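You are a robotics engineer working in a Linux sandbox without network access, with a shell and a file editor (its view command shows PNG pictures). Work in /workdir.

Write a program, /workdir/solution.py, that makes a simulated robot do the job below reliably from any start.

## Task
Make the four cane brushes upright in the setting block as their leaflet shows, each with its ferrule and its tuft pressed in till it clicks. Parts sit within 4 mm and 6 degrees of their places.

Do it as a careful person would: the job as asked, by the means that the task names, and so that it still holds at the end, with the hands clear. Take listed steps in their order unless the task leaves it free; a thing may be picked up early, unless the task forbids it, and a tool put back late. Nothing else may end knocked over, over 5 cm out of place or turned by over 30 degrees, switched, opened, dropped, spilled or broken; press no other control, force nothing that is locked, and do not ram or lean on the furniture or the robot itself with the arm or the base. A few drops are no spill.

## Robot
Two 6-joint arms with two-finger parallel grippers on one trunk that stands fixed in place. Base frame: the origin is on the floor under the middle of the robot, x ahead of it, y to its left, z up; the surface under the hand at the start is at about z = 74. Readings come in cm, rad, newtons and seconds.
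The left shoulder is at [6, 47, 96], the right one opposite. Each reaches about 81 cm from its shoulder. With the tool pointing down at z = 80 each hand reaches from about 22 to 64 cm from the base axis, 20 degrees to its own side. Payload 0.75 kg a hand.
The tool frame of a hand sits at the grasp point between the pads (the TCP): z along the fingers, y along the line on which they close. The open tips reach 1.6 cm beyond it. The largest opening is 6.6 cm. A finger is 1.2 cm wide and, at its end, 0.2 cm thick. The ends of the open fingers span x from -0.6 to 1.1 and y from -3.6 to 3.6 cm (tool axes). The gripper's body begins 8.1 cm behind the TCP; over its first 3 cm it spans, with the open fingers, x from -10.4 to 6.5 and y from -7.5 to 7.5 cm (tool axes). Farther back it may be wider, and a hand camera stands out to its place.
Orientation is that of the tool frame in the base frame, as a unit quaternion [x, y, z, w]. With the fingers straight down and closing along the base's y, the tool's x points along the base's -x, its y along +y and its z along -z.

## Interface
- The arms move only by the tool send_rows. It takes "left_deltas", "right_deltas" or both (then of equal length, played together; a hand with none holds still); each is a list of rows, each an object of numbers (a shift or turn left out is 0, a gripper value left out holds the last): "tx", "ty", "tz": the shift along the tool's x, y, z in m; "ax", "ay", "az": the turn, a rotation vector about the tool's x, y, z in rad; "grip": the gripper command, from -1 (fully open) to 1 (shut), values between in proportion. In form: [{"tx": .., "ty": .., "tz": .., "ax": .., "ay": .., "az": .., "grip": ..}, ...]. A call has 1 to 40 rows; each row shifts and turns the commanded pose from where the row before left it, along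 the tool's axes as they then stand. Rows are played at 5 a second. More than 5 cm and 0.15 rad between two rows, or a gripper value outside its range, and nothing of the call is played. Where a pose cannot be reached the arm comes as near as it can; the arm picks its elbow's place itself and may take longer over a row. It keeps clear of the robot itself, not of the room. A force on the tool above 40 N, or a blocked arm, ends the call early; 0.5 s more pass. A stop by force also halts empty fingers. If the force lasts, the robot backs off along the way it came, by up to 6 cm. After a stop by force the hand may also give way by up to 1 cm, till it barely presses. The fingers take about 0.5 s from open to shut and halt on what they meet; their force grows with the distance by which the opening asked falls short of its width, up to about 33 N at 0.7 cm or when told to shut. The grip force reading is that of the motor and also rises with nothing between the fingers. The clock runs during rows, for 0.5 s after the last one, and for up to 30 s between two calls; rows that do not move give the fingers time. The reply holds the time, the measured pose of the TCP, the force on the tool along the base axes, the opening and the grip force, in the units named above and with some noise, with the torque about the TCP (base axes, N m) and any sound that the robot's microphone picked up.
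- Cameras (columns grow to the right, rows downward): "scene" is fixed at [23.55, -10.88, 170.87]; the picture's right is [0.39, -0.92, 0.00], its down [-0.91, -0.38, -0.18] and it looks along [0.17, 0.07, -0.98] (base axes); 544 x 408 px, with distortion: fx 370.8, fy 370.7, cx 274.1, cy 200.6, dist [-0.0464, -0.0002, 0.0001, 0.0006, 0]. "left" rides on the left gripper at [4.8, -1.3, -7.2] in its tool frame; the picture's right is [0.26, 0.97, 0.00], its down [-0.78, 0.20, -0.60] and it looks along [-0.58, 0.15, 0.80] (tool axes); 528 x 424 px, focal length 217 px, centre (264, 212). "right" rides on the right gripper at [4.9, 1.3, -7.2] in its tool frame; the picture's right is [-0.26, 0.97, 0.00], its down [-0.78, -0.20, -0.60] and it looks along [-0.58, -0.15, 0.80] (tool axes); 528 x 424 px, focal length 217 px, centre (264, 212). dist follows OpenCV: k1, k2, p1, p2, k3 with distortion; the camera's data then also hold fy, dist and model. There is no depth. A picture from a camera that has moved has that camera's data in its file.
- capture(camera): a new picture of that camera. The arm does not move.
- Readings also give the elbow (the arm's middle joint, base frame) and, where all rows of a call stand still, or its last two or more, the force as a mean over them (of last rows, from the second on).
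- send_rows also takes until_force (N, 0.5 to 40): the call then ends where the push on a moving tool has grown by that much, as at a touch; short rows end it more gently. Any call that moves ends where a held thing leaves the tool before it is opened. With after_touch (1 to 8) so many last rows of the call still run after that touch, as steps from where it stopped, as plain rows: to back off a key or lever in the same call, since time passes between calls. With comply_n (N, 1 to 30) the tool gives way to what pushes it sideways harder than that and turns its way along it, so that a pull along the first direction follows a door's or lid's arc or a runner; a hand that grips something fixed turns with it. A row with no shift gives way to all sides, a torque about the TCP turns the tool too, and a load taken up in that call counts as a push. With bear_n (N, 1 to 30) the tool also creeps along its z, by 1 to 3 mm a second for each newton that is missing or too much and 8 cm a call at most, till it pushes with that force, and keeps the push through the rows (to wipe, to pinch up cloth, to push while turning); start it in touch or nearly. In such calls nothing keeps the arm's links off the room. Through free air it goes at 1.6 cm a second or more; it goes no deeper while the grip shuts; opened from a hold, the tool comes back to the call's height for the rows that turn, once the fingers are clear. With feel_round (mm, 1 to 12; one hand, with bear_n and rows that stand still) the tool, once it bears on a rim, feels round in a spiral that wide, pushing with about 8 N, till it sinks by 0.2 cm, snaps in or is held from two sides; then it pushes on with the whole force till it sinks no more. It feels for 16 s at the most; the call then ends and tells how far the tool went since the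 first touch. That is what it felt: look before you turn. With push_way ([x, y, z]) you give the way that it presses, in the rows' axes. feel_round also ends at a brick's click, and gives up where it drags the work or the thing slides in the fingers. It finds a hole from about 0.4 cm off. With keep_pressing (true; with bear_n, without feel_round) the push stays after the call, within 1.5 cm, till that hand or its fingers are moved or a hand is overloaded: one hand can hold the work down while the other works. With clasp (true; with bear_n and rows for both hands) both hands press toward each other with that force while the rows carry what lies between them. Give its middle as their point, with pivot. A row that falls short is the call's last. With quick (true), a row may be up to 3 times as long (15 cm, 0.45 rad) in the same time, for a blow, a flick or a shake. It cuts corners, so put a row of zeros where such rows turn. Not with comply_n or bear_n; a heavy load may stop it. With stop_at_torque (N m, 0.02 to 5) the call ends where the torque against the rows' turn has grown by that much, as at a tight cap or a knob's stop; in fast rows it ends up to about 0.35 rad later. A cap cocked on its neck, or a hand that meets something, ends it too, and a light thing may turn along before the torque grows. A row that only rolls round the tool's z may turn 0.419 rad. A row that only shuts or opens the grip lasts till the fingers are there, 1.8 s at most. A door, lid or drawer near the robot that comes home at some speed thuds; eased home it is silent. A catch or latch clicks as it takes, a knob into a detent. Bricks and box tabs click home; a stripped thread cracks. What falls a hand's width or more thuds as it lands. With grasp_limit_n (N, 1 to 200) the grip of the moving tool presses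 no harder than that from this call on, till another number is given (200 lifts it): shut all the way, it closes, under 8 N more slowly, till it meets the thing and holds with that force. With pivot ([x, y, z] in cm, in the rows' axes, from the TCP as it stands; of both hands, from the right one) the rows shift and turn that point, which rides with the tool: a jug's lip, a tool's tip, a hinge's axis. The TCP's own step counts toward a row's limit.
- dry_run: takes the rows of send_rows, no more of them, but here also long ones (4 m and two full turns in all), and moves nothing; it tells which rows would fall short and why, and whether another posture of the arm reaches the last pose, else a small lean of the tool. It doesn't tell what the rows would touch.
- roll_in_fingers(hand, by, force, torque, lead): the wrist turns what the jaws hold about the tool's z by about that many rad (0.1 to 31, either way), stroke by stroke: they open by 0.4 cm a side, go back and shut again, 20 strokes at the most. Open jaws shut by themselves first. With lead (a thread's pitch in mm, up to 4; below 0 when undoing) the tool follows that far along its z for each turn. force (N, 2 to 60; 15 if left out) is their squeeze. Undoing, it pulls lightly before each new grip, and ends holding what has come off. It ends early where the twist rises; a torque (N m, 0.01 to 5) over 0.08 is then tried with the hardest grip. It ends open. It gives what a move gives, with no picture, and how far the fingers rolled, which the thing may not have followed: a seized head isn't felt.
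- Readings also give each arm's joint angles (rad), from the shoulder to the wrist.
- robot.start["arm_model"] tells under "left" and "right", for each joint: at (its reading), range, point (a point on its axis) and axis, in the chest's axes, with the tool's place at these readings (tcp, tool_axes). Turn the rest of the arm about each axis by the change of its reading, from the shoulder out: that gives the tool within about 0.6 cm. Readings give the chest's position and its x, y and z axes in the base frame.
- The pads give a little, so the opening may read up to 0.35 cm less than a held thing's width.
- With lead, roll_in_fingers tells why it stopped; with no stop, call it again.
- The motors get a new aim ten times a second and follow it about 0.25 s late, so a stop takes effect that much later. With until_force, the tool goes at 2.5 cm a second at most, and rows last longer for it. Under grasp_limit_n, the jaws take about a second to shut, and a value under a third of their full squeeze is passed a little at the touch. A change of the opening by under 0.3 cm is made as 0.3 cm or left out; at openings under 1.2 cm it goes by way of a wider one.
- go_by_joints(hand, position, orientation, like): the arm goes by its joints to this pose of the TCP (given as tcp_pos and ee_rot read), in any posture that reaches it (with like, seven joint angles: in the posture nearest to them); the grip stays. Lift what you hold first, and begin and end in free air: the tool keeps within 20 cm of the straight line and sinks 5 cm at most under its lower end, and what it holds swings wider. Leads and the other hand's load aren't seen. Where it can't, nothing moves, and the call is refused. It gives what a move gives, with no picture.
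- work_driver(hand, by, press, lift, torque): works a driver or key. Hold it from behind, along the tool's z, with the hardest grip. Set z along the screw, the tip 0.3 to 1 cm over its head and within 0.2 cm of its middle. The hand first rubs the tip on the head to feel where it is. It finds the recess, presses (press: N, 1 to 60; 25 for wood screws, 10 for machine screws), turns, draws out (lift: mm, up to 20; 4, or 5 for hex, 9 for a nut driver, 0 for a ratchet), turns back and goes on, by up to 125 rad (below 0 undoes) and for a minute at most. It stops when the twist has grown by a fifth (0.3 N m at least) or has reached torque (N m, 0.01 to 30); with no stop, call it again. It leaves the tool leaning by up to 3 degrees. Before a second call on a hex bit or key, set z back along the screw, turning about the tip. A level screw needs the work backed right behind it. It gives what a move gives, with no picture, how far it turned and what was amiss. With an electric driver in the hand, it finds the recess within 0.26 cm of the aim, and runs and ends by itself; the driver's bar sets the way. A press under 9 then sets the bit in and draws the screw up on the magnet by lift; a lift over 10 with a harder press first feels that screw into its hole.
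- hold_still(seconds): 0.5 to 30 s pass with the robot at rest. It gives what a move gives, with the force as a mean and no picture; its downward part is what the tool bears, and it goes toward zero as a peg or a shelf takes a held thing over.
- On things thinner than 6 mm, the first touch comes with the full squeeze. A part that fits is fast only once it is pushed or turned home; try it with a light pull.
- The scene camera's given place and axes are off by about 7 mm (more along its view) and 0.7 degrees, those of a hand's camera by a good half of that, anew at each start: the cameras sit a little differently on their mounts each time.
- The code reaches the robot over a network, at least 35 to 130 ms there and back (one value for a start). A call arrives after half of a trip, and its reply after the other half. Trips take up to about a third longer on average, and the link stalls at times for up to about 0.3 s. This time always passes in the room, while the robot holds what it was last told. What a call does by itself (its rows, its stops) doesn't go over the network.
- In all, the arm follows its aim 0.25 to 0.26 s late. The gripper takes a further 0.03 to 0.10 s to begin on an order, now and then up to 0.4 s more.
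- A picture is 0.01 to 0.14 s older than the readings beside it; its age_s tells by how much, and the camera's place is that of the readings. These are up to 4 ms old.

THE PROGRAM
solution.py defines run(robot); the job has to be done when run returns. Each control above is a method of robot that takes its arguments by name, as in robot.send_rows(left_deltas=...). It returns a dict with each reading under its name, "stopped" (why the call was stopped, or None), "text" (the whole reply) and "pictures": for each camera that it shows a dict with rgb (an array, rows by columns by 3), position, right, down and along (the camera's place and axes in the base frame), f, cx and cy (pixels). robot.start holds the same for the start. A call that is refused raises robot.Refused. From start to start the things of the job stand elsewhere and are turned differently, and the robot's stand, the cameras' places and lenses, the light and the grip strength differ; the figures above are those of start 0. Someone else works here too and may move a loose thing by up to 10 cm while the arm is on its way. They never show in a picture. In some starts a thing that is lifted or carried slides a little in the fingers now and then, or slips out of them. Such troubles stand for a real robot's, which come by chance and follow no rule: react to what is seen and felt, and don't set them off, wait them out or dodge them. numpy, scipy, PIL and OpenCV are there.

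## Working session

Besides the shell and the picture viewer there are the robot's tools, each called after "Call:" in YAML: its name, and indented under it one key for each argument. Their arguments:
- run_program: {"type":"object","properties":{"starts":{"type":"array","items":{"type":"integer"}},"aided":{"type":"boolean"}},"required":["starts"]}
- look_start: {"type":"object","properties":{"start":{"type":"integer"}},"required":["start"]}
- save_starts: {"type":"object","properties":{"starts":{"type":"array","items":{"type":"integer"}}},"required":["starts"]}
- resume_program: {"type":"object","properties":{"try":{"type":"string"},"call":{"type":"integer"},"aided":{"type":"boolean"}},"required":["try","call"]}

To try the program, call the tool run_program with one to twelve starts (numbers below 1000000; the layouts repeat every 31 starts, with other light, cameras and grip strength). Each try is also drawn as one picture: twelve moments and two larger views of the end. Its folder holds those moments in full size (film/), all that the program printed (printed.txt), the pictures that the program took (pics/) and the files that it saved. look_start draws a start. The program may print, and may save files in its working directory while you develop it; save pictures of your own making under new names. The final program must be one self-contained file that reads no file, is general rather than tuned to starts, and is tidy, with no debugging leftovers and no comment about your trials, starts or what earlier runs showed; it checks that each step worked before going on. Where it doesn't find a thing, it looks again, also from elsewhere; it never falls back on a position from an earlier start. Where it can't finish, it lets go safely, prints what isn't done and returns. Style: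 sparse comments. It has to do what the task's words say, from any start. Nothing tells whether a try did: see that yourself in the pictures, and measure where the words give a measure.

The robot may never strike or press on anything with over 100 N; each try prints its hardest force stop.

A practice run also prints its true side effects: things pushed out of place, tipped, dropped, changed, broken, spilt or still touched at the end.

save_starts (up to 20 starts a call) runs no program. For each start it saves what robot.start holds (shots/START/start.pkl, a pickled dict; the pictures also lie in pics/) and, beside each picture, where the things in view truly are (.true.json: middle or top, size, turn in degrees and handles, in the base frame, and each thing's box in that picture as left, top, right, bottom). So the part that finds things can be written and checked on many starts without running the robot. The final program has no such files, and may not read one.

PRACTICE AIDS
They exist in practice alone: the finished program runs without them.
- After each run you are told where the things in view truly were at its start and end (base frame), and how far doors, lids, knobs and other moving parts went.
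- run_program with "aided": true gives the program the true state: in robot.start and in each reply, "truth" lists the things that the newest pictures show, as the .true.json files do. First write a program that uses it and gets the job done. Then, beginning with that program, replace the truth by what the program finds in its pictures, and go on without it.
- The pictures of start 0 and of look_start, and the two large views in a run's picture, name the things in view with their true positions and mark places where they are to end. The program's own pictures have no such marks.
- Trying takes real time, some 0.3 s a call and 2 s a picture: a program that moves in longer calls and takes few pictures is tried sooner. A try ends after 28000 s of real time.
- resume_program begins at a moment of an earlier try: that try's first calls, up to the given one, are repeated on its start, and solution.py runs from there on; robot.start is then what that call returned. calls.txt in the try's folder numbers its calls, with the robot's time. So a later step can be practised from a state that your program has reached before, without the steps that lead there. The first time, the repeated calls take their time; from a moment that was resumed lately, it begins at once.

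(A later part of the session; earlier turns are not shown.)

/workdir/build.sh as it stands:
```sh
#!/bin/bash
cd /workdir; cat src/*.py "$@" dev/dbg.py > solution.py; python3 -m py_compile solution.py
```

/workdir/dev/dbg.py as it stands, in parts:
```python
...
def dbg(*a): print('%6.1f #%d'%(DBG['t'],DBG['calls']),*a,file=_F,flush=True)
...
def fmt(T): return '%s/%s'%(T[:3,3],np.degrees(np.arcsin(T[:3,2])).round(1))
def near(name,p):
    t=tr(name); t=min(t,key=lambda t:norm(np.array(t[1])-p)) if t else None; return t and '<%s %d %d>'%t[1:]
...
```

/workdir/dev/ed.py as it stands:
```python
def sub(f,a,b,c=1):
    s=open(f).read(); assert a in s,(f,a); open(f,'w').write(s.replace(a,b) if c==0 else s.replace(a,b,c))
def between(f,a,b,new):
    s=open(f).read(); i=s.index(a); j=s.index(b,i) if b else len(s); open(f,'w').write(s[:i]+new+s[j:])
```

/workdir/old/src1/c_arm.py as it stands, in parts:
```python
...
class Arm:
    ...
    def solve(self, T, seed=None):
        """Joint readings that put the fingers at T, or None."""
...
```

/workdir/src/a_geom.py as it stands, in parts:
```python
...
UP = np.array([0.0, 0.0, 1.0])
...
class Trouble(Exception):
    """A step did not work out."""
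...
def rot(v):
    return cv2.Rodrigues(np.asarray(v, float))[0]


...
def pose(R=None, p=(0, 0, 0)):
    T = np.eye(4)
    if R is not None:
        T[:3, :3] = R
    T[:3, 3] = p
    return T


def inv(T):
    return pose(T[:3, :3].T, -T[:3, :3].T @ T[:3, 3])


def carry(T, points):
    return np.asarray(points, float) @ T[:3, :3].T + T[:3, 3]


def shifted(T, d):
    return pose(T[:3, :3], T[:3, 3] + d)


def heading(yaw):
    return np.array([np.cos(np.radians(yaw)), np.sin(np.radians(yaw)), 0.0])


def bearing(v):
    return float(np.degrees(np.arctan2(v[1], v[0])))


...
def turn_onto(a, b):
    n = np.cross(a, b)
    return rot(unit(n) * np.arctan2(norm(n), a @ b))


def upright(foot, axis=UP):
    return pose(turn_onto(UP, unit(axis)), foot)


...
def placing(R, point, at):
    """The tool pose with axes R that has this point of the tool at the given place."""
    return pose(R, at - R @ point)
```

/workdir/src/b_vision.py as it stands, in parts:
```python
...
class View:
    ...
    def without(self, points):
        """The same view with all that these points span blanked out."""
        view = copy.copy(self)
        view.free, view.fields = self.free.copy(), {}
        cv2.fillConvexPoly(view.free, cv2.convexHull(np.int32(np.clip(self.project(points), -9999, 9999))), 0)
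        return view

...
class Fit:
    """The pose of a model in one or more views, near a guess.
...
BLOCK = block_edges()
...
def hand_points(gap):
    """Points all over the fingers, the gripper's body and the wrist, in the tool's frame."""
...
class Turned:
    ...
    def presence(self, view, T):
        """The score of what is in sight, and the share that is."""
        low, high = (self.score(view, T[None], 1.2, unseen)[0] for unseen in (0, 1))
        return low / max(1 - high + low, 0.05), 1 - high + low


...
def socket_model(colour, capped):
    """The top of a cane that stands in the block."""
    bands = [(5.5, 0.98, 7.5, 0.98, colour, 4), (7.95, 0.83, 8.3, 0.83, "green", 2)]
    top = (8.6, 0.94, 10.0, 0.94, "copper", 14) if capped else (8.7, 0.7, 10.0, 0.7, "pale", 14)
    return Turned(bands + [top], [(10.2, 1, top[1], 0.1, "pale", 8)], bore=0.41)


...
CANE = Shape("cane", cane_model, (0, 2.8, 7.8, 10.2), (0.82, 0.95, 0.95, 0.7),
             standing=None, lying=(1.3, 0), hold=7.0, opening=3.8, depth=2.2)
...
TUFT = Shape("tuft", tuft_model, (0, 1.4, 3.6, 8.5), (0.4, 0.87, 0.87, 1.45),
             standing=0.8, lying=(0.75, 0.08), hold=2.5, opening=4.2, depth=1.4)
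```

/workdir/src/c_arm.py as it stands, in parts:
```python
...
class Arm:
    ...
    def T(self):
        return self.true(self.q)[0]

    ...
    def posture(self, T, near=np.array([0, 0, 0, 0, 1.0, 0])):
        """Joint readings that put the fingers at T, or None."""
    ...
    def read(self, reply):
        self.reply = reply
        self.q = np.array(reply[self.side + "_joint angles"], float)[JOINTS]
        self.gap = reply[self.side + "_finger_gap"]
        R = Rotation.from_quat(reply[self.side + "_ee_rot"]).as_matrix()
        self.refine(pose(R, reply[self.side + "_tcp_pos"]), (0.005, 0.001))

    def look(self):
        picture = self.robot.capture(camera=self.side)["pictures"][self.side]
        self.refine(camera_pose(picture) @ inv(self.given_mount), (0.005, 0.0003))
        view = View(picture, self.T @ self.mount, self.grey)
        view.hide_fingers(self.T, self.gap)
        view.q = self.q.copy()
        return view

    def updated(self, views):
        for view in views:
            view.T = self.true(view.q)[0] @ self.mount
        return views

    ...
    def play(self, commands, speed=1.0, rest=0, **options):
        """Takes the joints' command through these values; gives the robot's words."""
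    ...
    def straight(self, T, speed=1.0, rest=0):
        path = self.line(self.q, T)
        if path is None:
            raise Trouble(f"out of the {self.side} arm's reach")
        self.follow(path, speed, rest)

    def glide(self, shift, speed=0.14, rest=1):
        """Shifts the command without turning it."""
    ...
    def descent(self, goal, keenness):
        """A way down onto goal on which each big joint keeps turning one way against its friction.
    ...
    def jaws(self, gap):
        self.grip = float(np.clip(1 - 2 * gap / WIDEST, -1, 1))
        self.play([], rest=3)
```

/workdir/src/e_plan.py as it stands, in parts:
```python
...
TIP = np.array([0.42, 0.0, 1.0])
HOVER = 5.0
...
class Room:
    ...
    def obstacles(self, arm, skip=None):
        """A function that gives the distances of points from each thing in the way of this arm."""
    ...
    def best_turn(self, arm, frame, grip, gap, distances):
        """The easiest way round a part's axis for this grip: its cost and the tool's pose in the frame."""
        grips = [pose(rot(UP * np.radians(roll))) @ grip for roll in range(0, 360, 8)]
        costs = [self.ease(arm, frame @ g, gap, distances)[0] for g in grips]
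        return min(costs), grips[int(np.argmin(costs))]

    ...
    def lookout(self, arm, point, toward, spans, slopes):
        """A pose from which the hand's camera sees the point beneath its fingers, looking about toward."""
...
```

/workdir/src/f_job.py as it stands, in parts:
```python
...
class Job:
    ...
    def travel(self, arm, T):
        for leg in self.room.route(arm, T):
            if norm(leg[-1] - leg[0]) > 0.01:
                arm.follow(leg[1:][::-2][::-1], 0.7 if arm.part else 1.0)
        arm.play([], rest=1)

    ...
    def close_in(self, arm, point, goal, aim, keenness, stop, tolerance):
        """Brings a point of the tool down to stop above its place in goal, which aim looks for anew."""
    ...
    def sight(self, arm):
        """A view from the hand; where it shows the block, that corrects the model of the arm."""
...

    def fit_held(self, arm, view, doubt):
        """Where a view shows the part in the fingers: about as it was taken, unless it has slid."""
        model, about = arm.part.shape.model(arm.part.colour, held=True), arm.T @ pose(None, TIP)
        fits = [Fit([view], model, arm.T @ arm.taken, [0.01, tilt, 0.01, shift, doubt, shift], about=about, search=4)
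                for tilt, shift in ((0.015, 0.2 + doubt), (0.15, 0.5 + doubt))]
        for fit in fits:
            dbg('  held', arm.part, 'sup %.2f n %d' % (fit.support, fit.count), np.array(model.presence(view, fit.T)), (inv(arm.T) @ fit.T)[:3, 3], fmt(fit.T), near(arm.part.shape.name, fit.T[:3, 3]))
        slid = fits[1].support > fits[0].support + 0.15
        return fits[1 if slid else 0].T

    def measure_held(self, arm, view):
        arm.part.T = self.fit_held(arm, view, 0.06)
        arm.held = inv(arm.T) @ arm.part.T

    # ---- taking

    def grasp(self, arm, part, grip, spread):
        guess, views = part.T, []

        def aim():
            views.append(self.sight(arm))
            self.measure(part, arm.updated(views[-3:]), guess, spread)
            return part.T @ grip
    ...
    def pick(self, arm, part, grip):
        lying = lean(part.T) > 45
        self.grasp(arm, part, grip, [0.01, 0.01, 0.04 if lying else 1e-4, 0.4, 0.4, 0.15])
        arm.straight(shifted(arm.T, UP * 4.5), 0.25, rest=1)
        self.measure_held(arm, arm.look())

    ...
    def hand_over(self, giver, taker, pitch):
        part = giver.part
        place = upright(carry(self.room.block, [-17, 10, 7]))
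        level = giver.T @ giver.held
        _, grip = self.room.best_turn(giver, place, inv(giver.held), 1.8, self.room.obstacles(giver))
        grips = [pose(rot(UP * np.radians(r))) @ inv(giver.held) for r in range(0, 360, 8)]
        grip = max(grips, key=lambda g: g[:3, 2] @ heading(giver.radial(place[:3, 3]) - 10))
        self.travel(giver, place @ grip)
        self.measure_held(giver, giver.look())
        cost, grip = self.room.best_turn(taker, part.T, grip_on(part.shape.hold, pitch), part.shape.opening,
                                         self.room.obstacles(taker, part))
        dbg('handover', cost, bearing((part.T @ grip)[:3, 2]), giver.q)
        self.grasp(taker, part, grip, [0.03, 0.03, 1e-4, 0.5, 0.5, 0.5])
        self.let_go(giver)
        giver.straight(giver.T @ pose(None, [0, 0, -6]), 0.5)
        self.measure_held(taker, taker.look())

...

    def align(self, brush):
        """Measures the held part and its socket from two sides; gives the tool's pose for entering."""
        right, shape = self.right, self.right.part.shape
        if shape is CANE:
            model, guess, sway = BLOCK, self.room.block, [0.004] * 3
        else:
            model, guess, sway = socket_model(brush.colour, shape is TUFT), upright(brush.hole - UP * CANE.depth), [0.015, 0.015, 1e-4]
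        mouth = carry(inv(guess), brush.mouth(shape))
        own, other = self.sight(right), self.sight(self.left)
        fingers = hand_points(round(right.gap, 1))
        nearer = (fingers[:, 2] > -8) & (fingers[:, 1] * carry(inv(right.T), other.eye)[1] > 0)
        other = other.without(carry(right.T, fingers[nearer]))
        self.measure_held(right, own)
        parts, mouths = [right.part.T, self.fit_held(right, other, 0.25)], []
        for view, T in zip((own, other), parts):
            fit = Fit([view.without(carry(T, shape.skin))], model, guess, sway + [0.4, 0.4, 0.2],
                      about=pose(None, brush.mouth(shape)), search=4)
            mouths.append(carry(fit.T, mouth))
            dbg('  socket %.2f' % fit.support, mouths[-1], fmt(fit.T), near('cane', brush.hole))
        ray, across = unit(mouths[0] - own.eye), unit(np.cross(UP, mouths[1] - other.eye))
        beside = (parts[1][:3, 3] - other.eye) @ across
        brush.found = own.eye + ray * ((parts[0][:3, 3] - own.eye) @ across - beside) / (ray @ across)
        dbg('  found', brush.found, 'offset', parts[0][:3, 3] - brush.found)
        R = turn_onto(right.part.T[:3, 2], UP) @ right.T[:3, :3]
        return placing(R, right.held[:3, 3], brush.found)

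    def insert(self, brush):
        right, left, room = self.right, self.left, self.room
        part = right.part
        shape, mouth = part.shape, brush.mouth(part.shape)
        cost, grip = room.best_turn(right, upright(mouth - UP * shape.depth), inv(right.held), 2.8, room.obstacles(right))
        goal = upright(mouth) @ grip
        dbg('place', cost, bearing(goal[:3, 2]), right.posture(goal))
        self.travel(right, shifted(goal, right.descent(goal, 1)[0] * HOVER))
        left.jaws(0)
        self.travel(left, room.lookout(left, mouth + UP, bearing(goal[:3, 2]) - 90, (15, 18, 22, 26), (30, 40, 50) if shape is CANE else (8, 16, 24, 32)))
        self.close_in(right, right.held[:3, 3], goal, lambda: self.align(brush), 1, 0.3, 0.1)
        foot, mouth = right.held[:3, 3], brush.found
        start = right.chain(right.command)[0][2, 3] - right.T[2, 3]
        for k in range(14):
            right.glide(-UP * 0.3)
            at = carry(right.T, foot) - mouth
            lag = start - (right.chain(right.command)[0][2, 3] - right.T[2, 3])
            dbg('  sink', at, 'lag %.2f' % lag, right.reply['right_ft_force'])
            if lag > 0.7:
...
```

View /workdir/v/m.png

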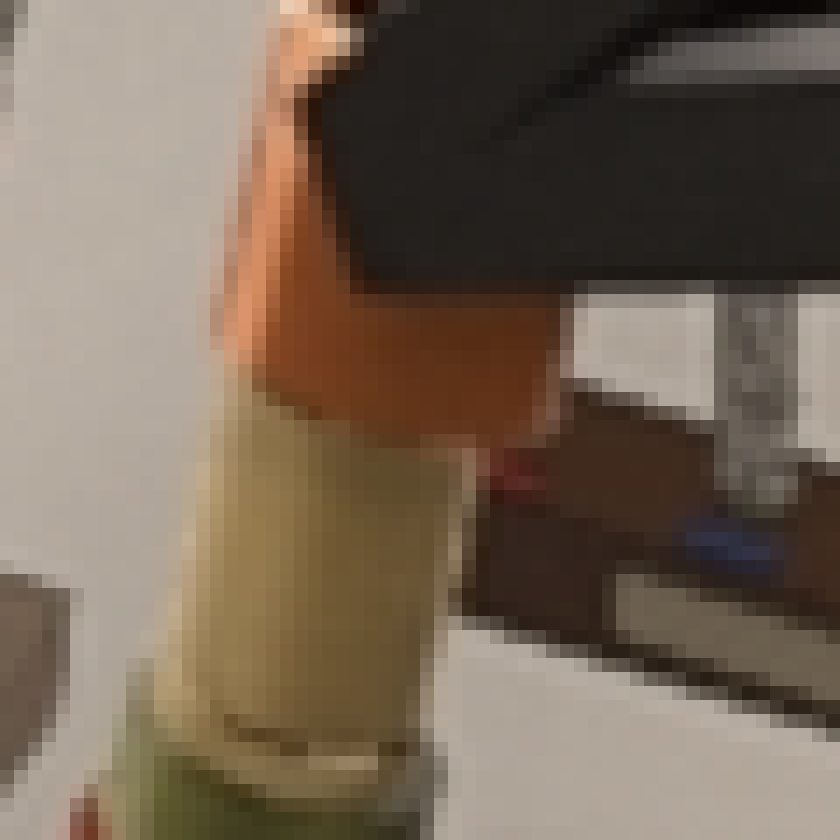

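```bash
cd /workdir && cat > /tmp/e.py <<'E'
exec(open('dev/ed.py').read())
f='src/f_job.py'
between(f,'    def fit_held','    # ---- taking','''    def measure_held(self, arm, views):
        """Where the part lies in the fingers: about as it was taken, unless it has slid."""
        model, about = arm.part.shape.model(arm.part.colour, held=True), arm.T @ pose(None, TIP)
        fits = [Fit(views, model, arm.T @ arm.taken, [0.01, tilt, 0.01, shift, 0.06, shift], about=about, search=4)
                for tilt, shift in ((0.015, 0.25), (0.15, 0.55))]
        for fit in fits:
            dbg('  held', arm.part, 'sup %.2f n %d' % (fit.support, fit.count), np.array([model.presence(v, fit.T) for v in views]).ravel(), (inv(arm.T) @ fit.T)[:3, 3], fmt(fit.T), near(arm.part.shape.name, fit.T[:3, 3]))
        arm.part.T = fits[1 if fits[1].support > fits[0].support + 0.15 else 0].T
        arm.held = inv(arm.T) @ arm.part.T

''')
sub(f,'arm, arm.look())','arm, [arm.look()])'); sub(f,'giver.look())','[giver.look()])'); sub(f,'taker.look())','[taker.look()])')
between(f,'    def align','    def insert','''    def align(self, brush, earlier):
        """Measures the held part and its socket from two sides; gives the tool's pose for entering."""
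        right, shape = self.right, self.right.part.shape
        if shape is CANE:
            model, guess, sway = BLOCK, self.room.block, [0.004] * 3
        else:
            model, guess = socket_model(brush.colour, shape is TUFT), upright(brush.hole - UP * CANE.depth)
            sway = [0.015, 0.015, 1e-4]
        about = pose(None, brush.mouth(shape))
        mouth = carry(inv(guess), brush.mouth(shape))
        own, other = self.sight(right), self.sight(self.left)
        earlier.append(own.without(carry(right.T @ right.held, shape.skin)))
        socket = Fit(right.updated(earlier[-3:]), model, guess, sway + [0.4, 0.4, 0.12], about=about, search=4)
        socket = Fit(earlier[-1:], model, socket.T, [0.002] * 3 + [0.06, 0.06, 0.02], about=about, reaches=(2, 2))
        brush.found = carry(socket.T, mouth)
        fingers = hand_points(round(right.gap, 1))
        nearer = (fingers[:, 2] > -8) & (fingers[:, 1] * carry(inv(right.T), other.eye)[1] > 0)
        seen = Fit([other], model, socket.T, sway + [0.4] * 3, about=about, search=4)
        other.T = shifted(other.T, brush.found - carry(seen.T, mouth))
        dbg('  socket %.2f %.2f' % (socket.support, seen.support), brush.found - carry(seen.T, mouth), fmt(socket.T), near('cane', brush.hole))
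        self.measure_held(right, [own, other.without(carry(right.T, fingers[nearer]))])
        dbg('  found', brush.found, 'offset', right.part.T[:3, 3] - brush.found)
        R = turn_onto(right.part.T[:3, 2], UP) @ right.T[:3, :3]
        return placing(R, right.held[:3, 3], brush.found)

''')
sub(f,"        self.close_in(right, right.held[:3, 3], goal, lambda: self.align(brush), 1, 0.3, 0.1)","        views = []\n        self.close_in(right, right.held[:3, 3], goal, lambda: self.align(brush, views), 1, 0.4, 0.12)")
E
python3 /tmp/e.py; cat > dev/x1.py <<'E'
def insert(self, brush):
    right, left, room = self.right, self.left, self.room
    part = right.part
    if part.shape is CANE: return _insert(self,brush)
    shape, mouth = part.shape, brush.mouth(part.shape)
    cost, grip = room.best_turn(right, upright(mouth - UP * shape.depth), inv(right.held), 2.8, room.obstacles(right))
    goal = upright(mouth) @ grip; seat=goal
    self.travel(right, shifted(goal, right.descent(goal, 1)[0] * HOVER))
    left.jaws(0)
    self.travel(left, room.lookout(left, mouth + UP, bearing(goal[:3, 2]) - 90, (15, 18, 22, 26), (16, 24, 32)))
    trials(self,brush,seat,PAR)
    raise Trouble('end')
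def trials(self,brush,seat,pars):
    right=self.right
    low=heading(bearing(seat[:3,2])-90)
    for theta,d in pars:
        views=[]
        def at(goal,tilt,aside,depth):
            foot=right.held[:3,3]; R=goal[:3,:3]
            ax=right.held[:3,2]; rho=tilt/np.hypot(ax[0],ax[1])
            return placing(R@rot(UP*np.radians(rho)),foot,carry(goal,foot)+low*aside-UP*depth)
        def aim():
            g=self.align(brush,views); R=turn_onto((seat@right.held)[:3,2],UP)@seat[:3,:3]
            return placing(R,right.held[:3,3],brush.found)
        goal=seat; way, progress = right.descent(at(goal,theta,d,0), 1)
        right.straight(shifted(at(goal,theta,d,0), way * 4), 0.5,rest=1); goal=aim()
        right.straight(shifted(at(goal,theta,d,0), way * 2.6), 0.2)
        trace=[]
        for height in (1.8,1.2,0.7,0.35):
            foot=right.held[:3,3]
            step = carry(at(goal,theta,d,0), foot) + way * height - carry(right.T, foot)
            right.glide(np.linalg.solve(progress, np.maximum(progress @ step, 0)))
            if height==1.2: goal=aim()
            B=np.array([np.cross(UP,low),low,UP])
            def rel(): return ((B@(carry(right.T, right.held[:3,3]) - brush.found))*100).round().astype(int)
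            trace.append(rel())
        dbg('lean',right.part.T[:3,2]@low)
        lag=right.command-right.q
        for k,(t,a,z) in enumerate(((theta,d,0.1),(theta,0,0.55),(theta/2,0,0.8),(0,0,1.0))):
            right.play([right.posture(at(goal,t,a,z),right.q)+lag],0.15,rest=1); trace.append(rel())
        right.look(); self.left.look()
        dbg('TRIAL',theta,d,' '.join('%s'%t for t in trace[2:]),right.reply['right_ft_force'][2],near(right.part.shape.name,brush.found))
        right.straight(shifted(right.T, UP * 3), 0.2)
PAR=[(15,.12),(20,.12),(10,.1),(15,.2)]*3
_insert=Job.insert; Job.insert=insert
E
./build.sh dev/aided.py dev/x1.py
```

```text
(no output)
```

Call:
run_program:
  starts: [1,4]
  aided: true

```text
start 1: the program ran to its end; ended at 453 s after 341 calls; force stops 0; side effects: ferrule is still touched; picture: runs/025_start1/film.png
truly, at the start (base frame, cm): red-bound cane middle [54.2, 15.3, 75.5], turned 168.0 degrees; copper ferrule middle [53.2, -8.9, 74.9], turned -62.0 degrees; blue-bound cane middle [45.3, 17.4, 75.5], turned 168.0 degrees; copper ferrule middle [44.2, -1.6, 74.9], turned -86.0 degrees; black-bound cane middle [58.7, 14.3, 75.5], turned 168.0 degrees; copper ferrule middle [43.7, -6.0, 74.9], turned -92.0 degrees; white-bound cane middle [49.7, 16.4, 75.5], turned 168.0 degrees; copper ferrule middle [53.5, -18.0, 74.9], turned -64.0 degrees; flax tuft middle [47.5, -28.2, 79.0], turned -80.0 degrees; iris leaf tuft middle [37.2, -30.1, 79.0], turned -80.0 degrees; pine needle tuft middle [52.6, -27.3, 79.0], turned -80.0 degrees; coconut fibre tuft middle [42.4, -29.1, 79.0], turned -80.0 degrees; tuft holder middle [44.9, -28.7, 75.1], turned -80.0 degrees; black thumb nut middle [45.2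, -46.1, 74.8], turned -90.0 degrees; cane rest middle [51.8, 15.9, 74.6], turned -103.0 degrees; black thumb nut middle [50.8, -46.1, 74.8], turned -90.0 degrees
truly, at the end (base frame, cm): red-bound cane middle [60.7, 1.0, 79.7], turned -104.0 degrees; copper ferrule middle [53.2, -8.9, 74.9], turned -62.0 degrees; blue-bound cane middle [45.2, 17.4, 75.6], turned 168.0 degrees; black-bound cane middle [58.7, 14.3, 75.6], turned 168.0 degrees; copper ferrule middle [60.3, 0.7, 87.2], turned -43.0 degrees; white-bound cane middle [49.7, 16.4, 75.6], turned 168.0 degrees; copper ferrule middle [53.5, -18.0, 74.9], turned -64.0 degrees; flax tuft middle [47.5, -28.2, 79.0], turned -80.0 degrees; iris leaf tuft middle [37.2, -30.1, 79.0], turned -80.0 degrees; pine needle tuft middle [52.6, -27.3, 79.0], turned -80.0 degrees; coconut fibre tuft middle [42.4, -29.1, 79.0], turned -80.0 degrees; cane rest middle [51.7, 15.9, 74.6], turned -103.0 degrees; cane brush leaflet middle [81.2, -12.7, 87.3], turned -99.0 degrees; tuft holder middle [44.9, -28.7, 75.1], turned -80.0 degrees
CRASH Trouble('end')

start 4: the program ran to its end; ended at 458 s after 331 calls; force stops 0; side effects: ferrule is still touched; picture: runs/025_start4/film.png
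truly, at the start (base frame, cm): red-bound cane middle [53.6, 15.1, 75.5], turned 176.0 degrees; copper ferrule middle [43.3, -4.4, 74.9], turned -77.0 degrees; blue-bound cane middle [44.4, 15.8, 75.5], turned 176.0 degrees; copper ferrule middle [51.9, -11.6, 74.9], turned -111.0 degrees; black-bound cane middle [58.2, 14.7, 75.5], turned 176.0 degrees; copper ferrule middle [48.4, -7.5, 74.9], turned -87.0 degrees; white-bound cane middle [49.0, 15.4, 75.5], turned 176.0 degrees; copper ferrule middle [42.4, -11.8, 74.9], turned -110.0 degrees; flax tuft middle [51.4, -26.5, 79.0], turned -107.0 degrees; iris leaf tuft middle [41.4, -23.5, 79.0], turned -107.0 degrees; pine needle tuft middle [56.4, -28.0, 79.0], turned -107.0 degrees; coconut fibre tuft middle [46.4, -25.0, 79.0], turned -107.0 degrees; tuft holder middle [48.9, -25.7, 75.1], turned -107.0 degrees; black thumb nut middle [45.2, -46.1, 74.8], turned -90.0 degrees; black thumb nut middle [50.8, -46.1, 74.8], turned -90.0 degrees; cane rest middle [51.1, 15.3, 74.6], turned -95.0 degrees
truly, at the end (base frame, cm): red-bound cane middle [60.7, 1.0, 79.7], turned -129.0 degrees; copper ferrule middle [43.3, -4.4, 74.9], turned -77.0 degrees; blue-bound cane middle [44.3, 15.8, 75.6], turned 176.0 degrees; copper ferrule middle [51.9, -11.6, 74.9], turned -111.0 degrees; black-bound cane middle [58.1, 14.7, 75.6], turned 176.0 degrees; copper ferrule middle [48.4, -7.5, 74.9], turned -87.0 degrees; white-bound cane middle [48.9, 15.4, 75.6], turned 176.0 degrees; copper ferrule middle [60.9, 0.7, 89.0], turned -84.0 degrees; flax tuft middle [51.4, -26.5, 79.0], turned -107.0 degrees; iris leaf tuft middle [41.4, -23.5, 79.0], turned -107.0 degrees; pine needle tuft middle [56.4, -28.0, 79.0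], turned -107.0 degrees; coconut fibre tuft middle [46.4, -25.0, 79.0], turned -107.0 degrees; cane brush leaflet middle [77.7, -3.8, 87.3], turned -86.0 degrees; cane rest middle [51.0, 15.3, 74.6], turned -95.0 degrees; tuft holder middle [48.9, -25.7, 75.1], turned -107.0 degrees
CRASH Trouble('end')
```

```bash
cd /workdir && for s in 1 4; do sed -n '/===== ferr/,$p' runs/025_start$s/dbg.txt | grep "TRIAL\|TEXT\|Trouble\|Error" | cut -c8-200 | sed 's/  */ /g'; done; grep -m2 lean runs/025_start1/dbg.txt
```

```text
#153 TRIAL 15 0.12 [-11 15 16] [-7 14 20] [-7 25 9] [ 9 24 6] [23 26 -4] [26 29 4] 5.6 <[61.0, 1.0, 85.7] -44 1>
#170 TRIAL 20 0.12 [-2 31 31] [ 2 13 14] [-16 7 -37] [ -2 11 -38] [ 3 6 -91] [ 0 -11 -136] 2.3 <[60.6, 1.0, 84.2] -44 1>
#187 TRIAL 10 0.1 [14 33 92] [-2 21 11] [ 1 21 10] [16 5 8] [23 16 7] [32 10 10] 6.0 <[60.9, 1.1, 85.7] -44 1>
#204 TRIAL 15 0.2 [ 11 36 108] [-9 19 10] [-11 21 1] [ 6 24 1] [27 29 -4] [44 36 6] 5.8 <[61.2, 1.1, 85.7] -44 1>
#221 TRIAL 15 0.12 [ 7 22 58] [-4 18 14] [-2 17 -6] [ 9 21 -7] [30 19 -2] [47 25 1] 5.9 <[61.1, 1.1, 85.7] -44 0>
#238 TRIAL 20 0.12 [ 9 23 74] [ 6 19 40] [ -6 10 -22] [ -3 1 -30] [ 0 14 -65] [ -14 6 -147] 2.7 <[60.6, 0.7, 84.1] -43 2>
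#255 TRIAL 10 0.1 [ 7 23 70] [-5 15 14] [-7 22 12] [ 0 21 12] [31 21 6] [41 14 9] 5.3 <[60.9, 1.2, 85.7] -44 0>
#272 TRIAL 15 0.2 [-6 34 31] [ 5 19 33] [27 13 -5] [ 16 6 -44] [ 14 7 -94] [ 6 -8 -152] -1.8 <[60.6, 0.9, 84.1] -43 1>
#289 TRIAL 15 0.12 [-5 20 29] [-1 20 26] [23 17 -1] [32 25 -5] [36 17 0] [39 21 8] 4.8 <[61.0, 1.1, 85.7] -43 1>
#306 TRIAL 20 0.12 [-4 18 20] [-2 17 21] [15 15 4] [ 22 14 -10] [44 13 -6] [52 9 3] 6.1 <[60.9, 1.2, 85.7] -44 1>
#323 TRIAL 10 0.1 [-4 21 69] [-8 21 12] [ 7 26 10] [20 24 8] [38 26 5] [59 26 11] 6.8 <[61.1, 1.2, 85.7] -44 0>
#340 TRIAL 15 0.2 [18 21 63] [16 15 37] [11 21 -3] [18 15 -5] [ 17 4 -70] [ -2 2 -150] 1.0 <[60.6, 0.8, 84.1] -43 1>
se Trouble('end')
th>.Trouble: end
#143 TRIAL 15 0.12 [11 57 35] [-1 53 6] [-12 28 -4] [18 17 -8] [12 2 -6] [19 -7 1] 5.9 <[60.8, 1.2, 85.7] -85 1>
#160 TRIAL 20 0.12 [18 59 57] [11 41 36] [ -7 26 -16] [ 0 12 -16] [13 -5 -8] [ 22 -19 -3] 7.0 <[60.8, 1.3, 85.7] -84 1>
#177 TRIAL 10 0.1 [ 5 48 43] [11 57 31] [ 3 30 -6] [15 15 -5] [24 10 -2] [36 -1 3] 6.7 <[61.0, 1.1, 85.7] -85 1>
#194 TRIAL 15 0.2 [10 31 74] [ 9 23 44] [ -7 -2 -10] [ 3 -1 -10] [ 21 -10 -4] [ 29 -14 3] 6.8 <[60.8, 1.2, 85.7] -84 1>
#211 TRIAL 15 0.12 [26 50 67] [ 7 35 30] [-15 7 -6] [ 4 6 -6] [13 2 -7] [17 -5 0] 7.2 <[60.8, 1.1, 85.7] -84 1>
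#228 TRIAL 20 0.12 [14 36 80] [10 46 26] [ 6 57 -15] [ 12 33 -16] [26 27 -6] [42 19 1] 5.8 <[61.1, 1.0, 85.7] -84 1>
#245 TRIAL 10 0.1 [17 36 68] [16 44 52] [10 32 7] [ 15 27 -10] [29 5 -6] [31 12 -3] 6.1 <[61.0, 1.0, 85.7] -84 1>
#262 TRIAL 15 0.2 [ 4 45 57] [ 5 51 6] [ 0 52 -3] [15 36 -5] [25 21 4] [28 13 9] 7.4 <[61.0, 0.9, 85.7] -84 2>
#279 TRIAL 15 0.12 [-4 44 29] [-1 53 11] [ -5 43 -10] [ 15 35 -11] [26 23 -7] [30 13 2] 6.7 <[61.0, 1.0, 85.7] -84 1>
#296 TRIAL 20 0.12 [14 35 58] [16 39 54] [-15 27 -4] [ 7 22 -11] [25 23 -6] [30 15 1] 5.9 <[61.0, 1.0, 85.7] -84 1>
#313 TRIAL 10 0.1 [-2 39 29] [ 2 43 -5] [-8 25 -7] [ 3 26 -10] [19 25 -8] [31 17 -3] 6.5 <[61.0, 1.0, 85.7] -83 2>
#330 TRIAL 15 0.2 [16 19 83] [ 3 26 28] [ 9 39 -12] [ 17 42 -12] [23 44 -6] [29 38 1] 6.9 <[61.1, 0.8, 85.7] -84 1>
se Trouble('end')
th>.Trouble: end
 211.2 #147 lean 0.25833412097786745
 232.8 #164 lean 0.3229236295844445
```

```bash
cd /workdir; ls; cat build.sh; wc -l src/*.py dev/*.py; cat src/a_geom.py src/c_arm.py
```

```text
__pycache__
build.sh
dev
old
pics
runs
shots
solution.py
src
start0
v
#!/bin/bash
cd /workdir; cat src/*.py "$@" dev/dbg.py > solution.py; python3 -m py_compile solution.py
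    88 src/a_geom.py
   375 src/b_vision.py
   261 src/c_arm.py
    70 src/d_find.py
   129 src/e_plan.py
   224 src/f_job.py
    33 dev/aided.py
    43 dev/base0.py
    35 dev/blk.py
    38 dev/blk2.py
    15 dev/cal.py
    26 dev/cal2.py
     7 dev/collect.py
     9 dev/conv007.py
    65 dev/core1.py
    75 dev/dbg.py
    24 dev/det.py
     4 dev/ed.py
    80 dev/exp1.py
    63 dev/exp2.py
    17 dev/exp3.py
    26 dev/fing.py
    49 dev/fing2.py
    19 dev/geo.py
    28 dev/kin.py
     5 dev/lags.py
    10 dev/leaf.py
    25 dev/lib.py
    19 dev/mont.py
    13 dev/mount.py
    10 dev/multi.py
    13 dev/offline.py
    32 dev/paint.py
    10 dev/prof.py
    44 dev/quant.py
    21 dev/rect.py
    17 dev/show.py
   107 dev/vis0.py
    45 dev/x1.py
    20 dev/x2.py
    52 dev/x3.py
  2246 total
import copy
import functools
import itertools

import cv2
import numpy as np
from scipy.spatial import cKDTree
from scipy.spatial.transform import Rotation

# Lengths are in cm. Poses are 4 x 4 matrices. A part's axis points from its foot to its top.
UP = np.array([0.0, 0.0, 1.0])
TABLE = 74.0
BLOCK_TOP = TABLE + 2.8
HOLES = (9.0, 3.0, -3.0, -9.0)


class Trouble(Exception):
    """A step did not work out."""


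def unit(v):
    v = np.asarray(v, float)
    return v / (np.linalg.norm(v, axis=-1, keepdims=True) + 1e-12)


def norm(v):
    return float(np.linalg.norm(v))


def rot(v):
    return cv2.Rodrigues(np.asarray(v, float))[0]


def rotvec(R):
    return Rotation.from_matrix(R[:3, :3]).as_rotvec()


def pose(R=None, p=(0, 0, 0)):
    T = np.eye(4)
    if R is not None:
        T[:3, :3] = R
    T[:3, 3] = p
    return T


def inv(T):
    return pose(T[:3, :3].T, -T[:3, :3].T @ T[:3, 3])


def carry(T, points):
    return np.asarray(points, float) @ T[:3, :3].T + T[:3, 3]


def shifted(T, d):
    return pose(T[:3, :3], T[:3, 3] + d)


def heading(yaw):
    return np.array([np.cos(np.radians(yaw)), np.sin(np.radians(yaw)), 0.0])


def bearing(v):
    return float(np.degrees(np.arctan2(v[1], v[0])))


def pointing(yaw, pitch):
    """Tool axes with level jaws, the fingers tipped by pitch from straight down toward yaw."""
    return rot(UP * np.radians(yaw)) @ rot([0, -np.radians(pitch), 0]) @ np.diag([-1.0, 1.0, -1.0])


def turn_onto(a, b):
    n = np.cross(a, b)
    return rot(unit(n) * np.arctan2(norm(n), a @ b))


def upright(foot, axis=UP):
    return pose(turn_onto(UP, unit(axis)), foot)


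def lean(T):
    return float(np.degrees(np.arccos(np.clip(T[2, 2], -1, 1))))


def placing(R, point, at):
    """The tool pose with axes R that has this point of the tool at the given place."""
    return pose(R, at - R @ point)


# ---------------------------------------------------------------- arms

JOINTS = [0, 1, 3, 4, 5, 6]
ROW_KEYS = ("tx", "ty", "tz", "ax", "ay", "az")
WIDEST = 6.6
STIFFNESS = np.array([105, 195, 255, 45, 45, 15.0]) * 100
# Joint offsets, sag of three joints, turn and shift of the tool, shift of the arm's foot.
ERROR_SPREAD = np.array([0.02, 0.012, 0.012, 0.04, 0.04, 0.04, 0.006, 0.008, 0.008,
                         0.006, 0.006, 0.006, 0.1, 0.1, 0.1, 1.2, 1.2, 0.15])


class Arm:
    """One arm, commanded in joint space, with a fitted model of where its fingers truly are."""

    def __init__(self, robot, side):
        self.robot, self.side = robot, side
        start = robot.start
        model = start["arm_model"][side]
        chest = np.array(start["chest position"], float)
        self.zero = np.array(model["at"])[JOINTS]
        self.pivots = np.array(model["point"])[JOINTS] + chest
        self.axes = unit(np.array(model["axis"])[JOINTS])
        self.limits = np.array(model["range"])[JOINTS]
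        self.tool = pose(Rotation.from_matrix(np.array(model["tool_axes"]).T).as_matrix(), model["tcp"] + chest)
        shoulder, elbow, wrist = self.pivots[[1, 2, 4]]
        self.links = norm(elbow - shoulder), norm(wrist - elbow), norm(self.tool[:3, 3] - wrist)
        self.stretched = self.zero[2] - np.arccos(unit(elbow - shoulder) @ unit(wrist - elbow))
        T, J = self.chain(np.zeros(6))
        self.senses = np.sign([J[5, 0], *(J[3:, 3:] * T[:3, [2, 1, 2]]).sum(0)])
        self.errors = np.zeros(len(ERROR_SPREAD))
        self.sightings = []
        self.read(start)
        self.command = self.q.copy()
        self.grip = 1 - 2 * min(self.gap / WIDEST, 1)
        self.given_mount = inv(self.chain(self.q)[0]) @ camera_pose(start["pictures"][side])
        self.mount = self.given_mount
        self.grey = np.full(3, 150.0)
        self.part = self.held = self.taken = None

    def chain(self, q):
        """The tool's pose by the readings, and its Jacobian (shifts, then turns)."""
        R, t, pivots, axes = np.eye(3), np.zeros(3), np.empty((6, 3)), np.empty((6, 3))
        for i in range(6):
            pivots[i], axes[i] = R @ self.pivots[i] + t, R @ self.axes[i]
            R = R @ rot(self.axes[i] * (q[i] - self.zero[i]))
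            t = pivots[i] - R @ self.pivots[i]
        T = pose(R, t) @ self.tool
        return T, np.vstack([np.cross(axes, T[:3, 3] - pivots).T, axes.T])

    def true(self, q, errors=None):
        e = self.errors if errors is None else errors
        bent = q + e[:6]
        bent[[1, 2, 4]] += e[6:9] * self.chain(q)[1][2, [1, 2, 4]] / [50, 40, 20]
        T, J = self.chain(bent)
        return shifted(T @ pose(rot(e[9:12]), e[12:15]), e[15:18]), J

    @property
    def T(self):
        return self.true(self.q)[0]

    def radial(self, point):
        return bearing(np.asarray(point, float) - self.pivots[0])

    def unchain(self, T, near):
        """The inverse of chain with the elbow up and the wrist as it is in near, or None."""
        upper, fore, hand = self.links
        v = carry(T, [0, 0, -hand]) - self.pivots[1]
        d = norm(v)
        if not 12 < d < upper + fore:
            return None
        bend = np.arccos((d * d - upper ** 2 - fore ** 2) / (2 * upper * fore))
        slope = np.arccos(v[2] / d) - np.arctan2(fore * np.sin(bend), upper + fore * np.cos(bend))
        arm = [self.senses[0] * np.arctan2(v[1], v[0]), slope - self.stretched, bend + self.stretched]
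        R = self.chain(np.r_[arm, 0, 0, 0])[0][:3, :3].T @ T[:3, :3]
        options = []
        for side in (1, -1):
            roll = np.arctan2(side * R[1, 2], side * R[0, 2])
            tip = side * np.arccos(np.clip(R[2, 2], -1, 1))
            rest = (rot(UP * roll) @ rot([0, tip, 0])).T @ R
            options.append(np.r_[arm, self.senses[1:] * [roll, tip, np.arctan2(rest[1, 0], rest[0, 0])]])
        return min(options, key=lambda q: norm(q - near))

    def posture(self, T, near=np.array([0, 0, 0, 0, 1.0, 0])):
        """Joint readings that put the fingers at T, or None."""
        plain = shifted(T @ inv(pose(rot(self.errors[9:12]), self.errors[12:15])), -self.errors[15:18])
        bent = self.unchain(plain, near)
        if bent is None:
            return None
        q = bent - self.errors[:6]
        q[[1, 2, 4]] -= self.errors[6:9] * self.chain(q)[1][2, [1, 2, 4]] / [50, 40, 20]
        inside = (q > self.limits[:, 0] + 0.03).all() and (q < self.limits[:, 1] - 0.03).all()
        return q if inside and q[2] > self.stretched + 0.15 else None

    def refine(self, T, weights):
        at, J = self.chain(self.q)
        miss = np.r_[T[:3, 3] - at[:3, 3], rotvec(T @ inv(at))]
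        W = np.repeat(weights, 3) ** -2.0
        self.q = self.q + np.linalg.solve(J.T @ (J * W[:, None]) + np.eye(6) / 0.001 ** 2, J.T @ (W * miss))

    def read(self, reply):
        self.reply = reply
        self.q = np.array(reply[self.side + "_joint angles"], float)[JOINTS]
        self.gap = reply[self.side + "_finger_gap"]
        R = Rotation.from_quat(reply[self.side + "_ee_rot"]).as_matrix()
        self.refine(pose(R, reply[self.side + "_tcp_pos"]), (0.005, 0.001))

    def look(self):
        picture = self.robot.capture(camera=self.side)["pictures"][self.side]
        self.refine(camera_pose(picture) @ inv(self.given_mount), (0.005, 0.0003))
        view = View(picture, self.T @ self.mount, self.grey)
        view.hide_fingers(self.T, self.gap)
        view.q = self.q.copy()
        return view

    def updated(self, views):
        for view in views:
            view.T = self.true(view.q)[0] @ self.mount
        return views

    def calibrate(self):
        """Finds how the camera shows the table's grey and, from the fingers in its picture, how it sits."""
        picture = self.robot.capture(camera=self.side)["pictures"][self.side]
        self.grey = np.median(picture["rgb"][20:150, 150:-150].reshape(-1, 3), 0)
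        view, fingers, fits = View(picture, self.given_mount, self.grey), finger_edges(self.gap), []
        spread = [0.003] * 3 + [0.45, 0.3, 0.45]
        for darkest in (75, 110):
            silhouette = copy.copy(view)
            silhouette.image, silhouette.fields = np.maximum(view.image, darkest), {}
            rough = Fit([silhouette], fingers, np.eye(4), spread, about=self.given_mount, search=8, reaches=(4,))
            fits.append(Fit([view], fingers, rough.T, spread, about=self.given_mount, reaches=(3, 2, 2)))
        fit = max(fits, key=lambda f: f.support)
        if fit.support > 0.7:
            self.mount = inv(fit.T) @ self.given_mount
        return fit.support > 0.7

    def learn(self, seen, landmark, information):
        """Refits the error model to one more sighting of a landmark; seen is its pose in the camera."""
        noise = np.linalg.inv(information + 1e-6 * np.eye(6)) + np.diag([0.0012] * 3 + [0.015] * 3) ** 2
        self.sightings = self.sightings[:5] + self.sightings[5:][-14:] + [
            (self.q.copy(), seen, landmark, np.linalg.cholesky(np.linalg.inv(noise)).T)]

        def misses(x):
            out = []
            for q, seen, landmark, scale in self.sightings:
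                D = inv(landmark) @ self.true(q, x * ERROR_SPREAD)[0] @ self.mount @ seen
                out.append(scale @ np.r_[cv2.Rodrigues(D[:3, :3])[0].ravel(), D[:3, 3]])
            return np.array(out)
        x = self.errors / ERROR_SPREAD
        miss = misses(x)
        J = np.stack([(misses(x + d) - miss) / 1e-3 for d in 1e-3 * np.eye(len(x))], -1)
        step, weight = np.zeros(len(x)), np.ones(len(miss))
        for _ in range(4):
            H = np.einsum("k,kia,kib->ab", weight, J, J) + np.eye(len(x))
            step = -np.linalg.solve(H, np.einsum("k,kia,ki->a", weight, J, miss) + x)
            weight = 1 / (1 + ((miss + J @ step) ** 2).sum(1) / 20)
        self.errors = (x + step) * ERROR_SPREAD

    # ---- motion

    def anchor(self, T):
        """Goes to T by the robot's own planner, after which the commanded pose is known."""
        q = self.posture(T)
        T = self.chain(q)[0]
        self.read(self.robot.go_by_joints(
            hand=self.side, position=T[:3, 3].tolist(), like=np.insert(q, 2, 0).tolist(),
            orientation=Rotation.from_matrix(T[:3, :3]).as_quat().tolist()))
        self.command = q

    def play(self, commands, speed=1.0, rest=0, **options):
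        """Takes the joints' command through these values; gives the robot's words."""
        rows, last = [], self.command
        at = self.chain(last)[0]
        for command in commands:
            J = self.chain((last + command) / 2)[1] @ (command - last)
            parts = max(norm(J[:3]) / 3, norm(J[3:]) / 0.11, np.abs(command - last).max() / 0.12) / speed
            for share in np.linspace(0, 1, int(parts) + 2)[1:]:
                to = self.chain(last + (command - last) * share)[0]
                step = inv(at) @ to
                rows.append(dict(zip(ROW_KEYS, np.r_[step[:3, 3] / 100, rotvec(step)].tolist()), grip=self.grip))
                at = to
            last = command
        rows += [{"grip": self.grip}] * rest
        self.command, heard = np.array(last), ""
        for i in range(0, len(rows), 40):
            reply = self.robot.send_rows(**{self.side + "_deltas": rows[i:i + 40]}, **options)
            self.read(reply)
            heard += reply["text"]
            if reply["stopped"]:
                self.command = self.q.copy()
                raise Trouble(f"the {self.side} arm {reply['stopped']}")
        if np.abs(self.command - self.q)[3:].max() > 0.5:
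            same = self.unchain(at, self.q)
            self.command = self.q.copy() if same is None else same
        return heard

    def lead(self, way, q):
        """How far the command has to lead each joint for it to move that way against its friction."""
        load = abs(self.chain(q)[1][2, 1]) / 65
        low = np.array([-4.5, -38 * load, -18, -3, -10, -5]) / 1000
        high = np.array([4.5, -10 * load, 5, 3, 1, 5]) / 1000
        return (low + high) / 2 + (high - low) / 2 * np.clip(way / 0.002, -1, 1)

    def follow(self, path, speed=1.0, rest=0):
        """Passes through these joint readings in free air."""
        commands, last = [], self.q
        for q in path:
            commands.append(q + self.lead(q - last, q))
            last = q
        self.play(commands, speed, rest)

    def line(self, start, T, step=2.5):
        """Joint readings on the straight way from the readings start to the pose T, or None."""
        at, path = self.true(start)[0], [start]
        turn, shift = rotvec(inv(at) @ T), T[:3, 3] - at[:3, 3]
        for share in np.linspace(0, 1, int(max(norm(shift), 25 * norm(turn)) / step) + 2)[1:]:
            q = self.posture(pose(at[:3, :3] @ rot(turn * share), at[:3, 3] + shift * share), path[-1])
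            if q is None or np.abs(q - path[-1]).max() > 0.7:
                return None
            path.append(q)
        return path[1:]

    def straight(self, T, speed=1.0, rest=0):
        path = self.line(self.q, T)
        if path is None:
            raise Trouble(f"out of the {self.side} arm's reach")
        self.follow(path, speed, rest)

    def glide(self, shift, speed=0.14, rest=1):
        """Shifts the command without turning it."""
        at, path = self.chain(self.command)[0], [self.command]
        for share in np.linspace(0, 1, int(norm(shift) / 1.6) + 2)[1:]:
            path.append(self.unchain(shifted(at, shift * share), path[-1]))
            if path[-1] is None:
                raise Trouble(f"out of the {self.side} arm's reach")
        return self.play(path[1:], speed, rest)

    def descent(self, goal, keenness):
        """A way down onto goal on which each big joint keeps turning one way against its friction.

        Gives the shift per cm of height, and the matrix that turns shifts into those joints' progress.
        """
        q = self.posture(goal)
        if q is None:
            raise Trouble(f"out of the {self.side} arm's reach")
        rates = np.linalg.inv(self.chain(q)[1])[:3, :3]
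        falling = -rates[:, 2]
        senses = np.array([1, 1, 1 if falling[2] > -0.004 else -1])
        wanted = senses * np.maximum(senses * falling, keenness * np.array([0.003, 0, 0.016]))
        level = np.linalg.solve(rates[::2, :2], (wanted - falling)[::2])
        return np.r_[-level, 1], senses[:, None] * rates

    def bearing_down(self, point):
        """What the joints' command needs on top for each newton with which a point of the tool is to push down."""
        at, J = self.true(self.q)
        return -(J[2] + np.cross(J[3:].T, at[:3, :3] @ point)[:, 2]) / STIFFNESS

    def jaws(self, gap):
        self.grip = float(np.clip(1 - 2 * gap / WIDEST, -1, 1))
        self.play([], rest=3)
```

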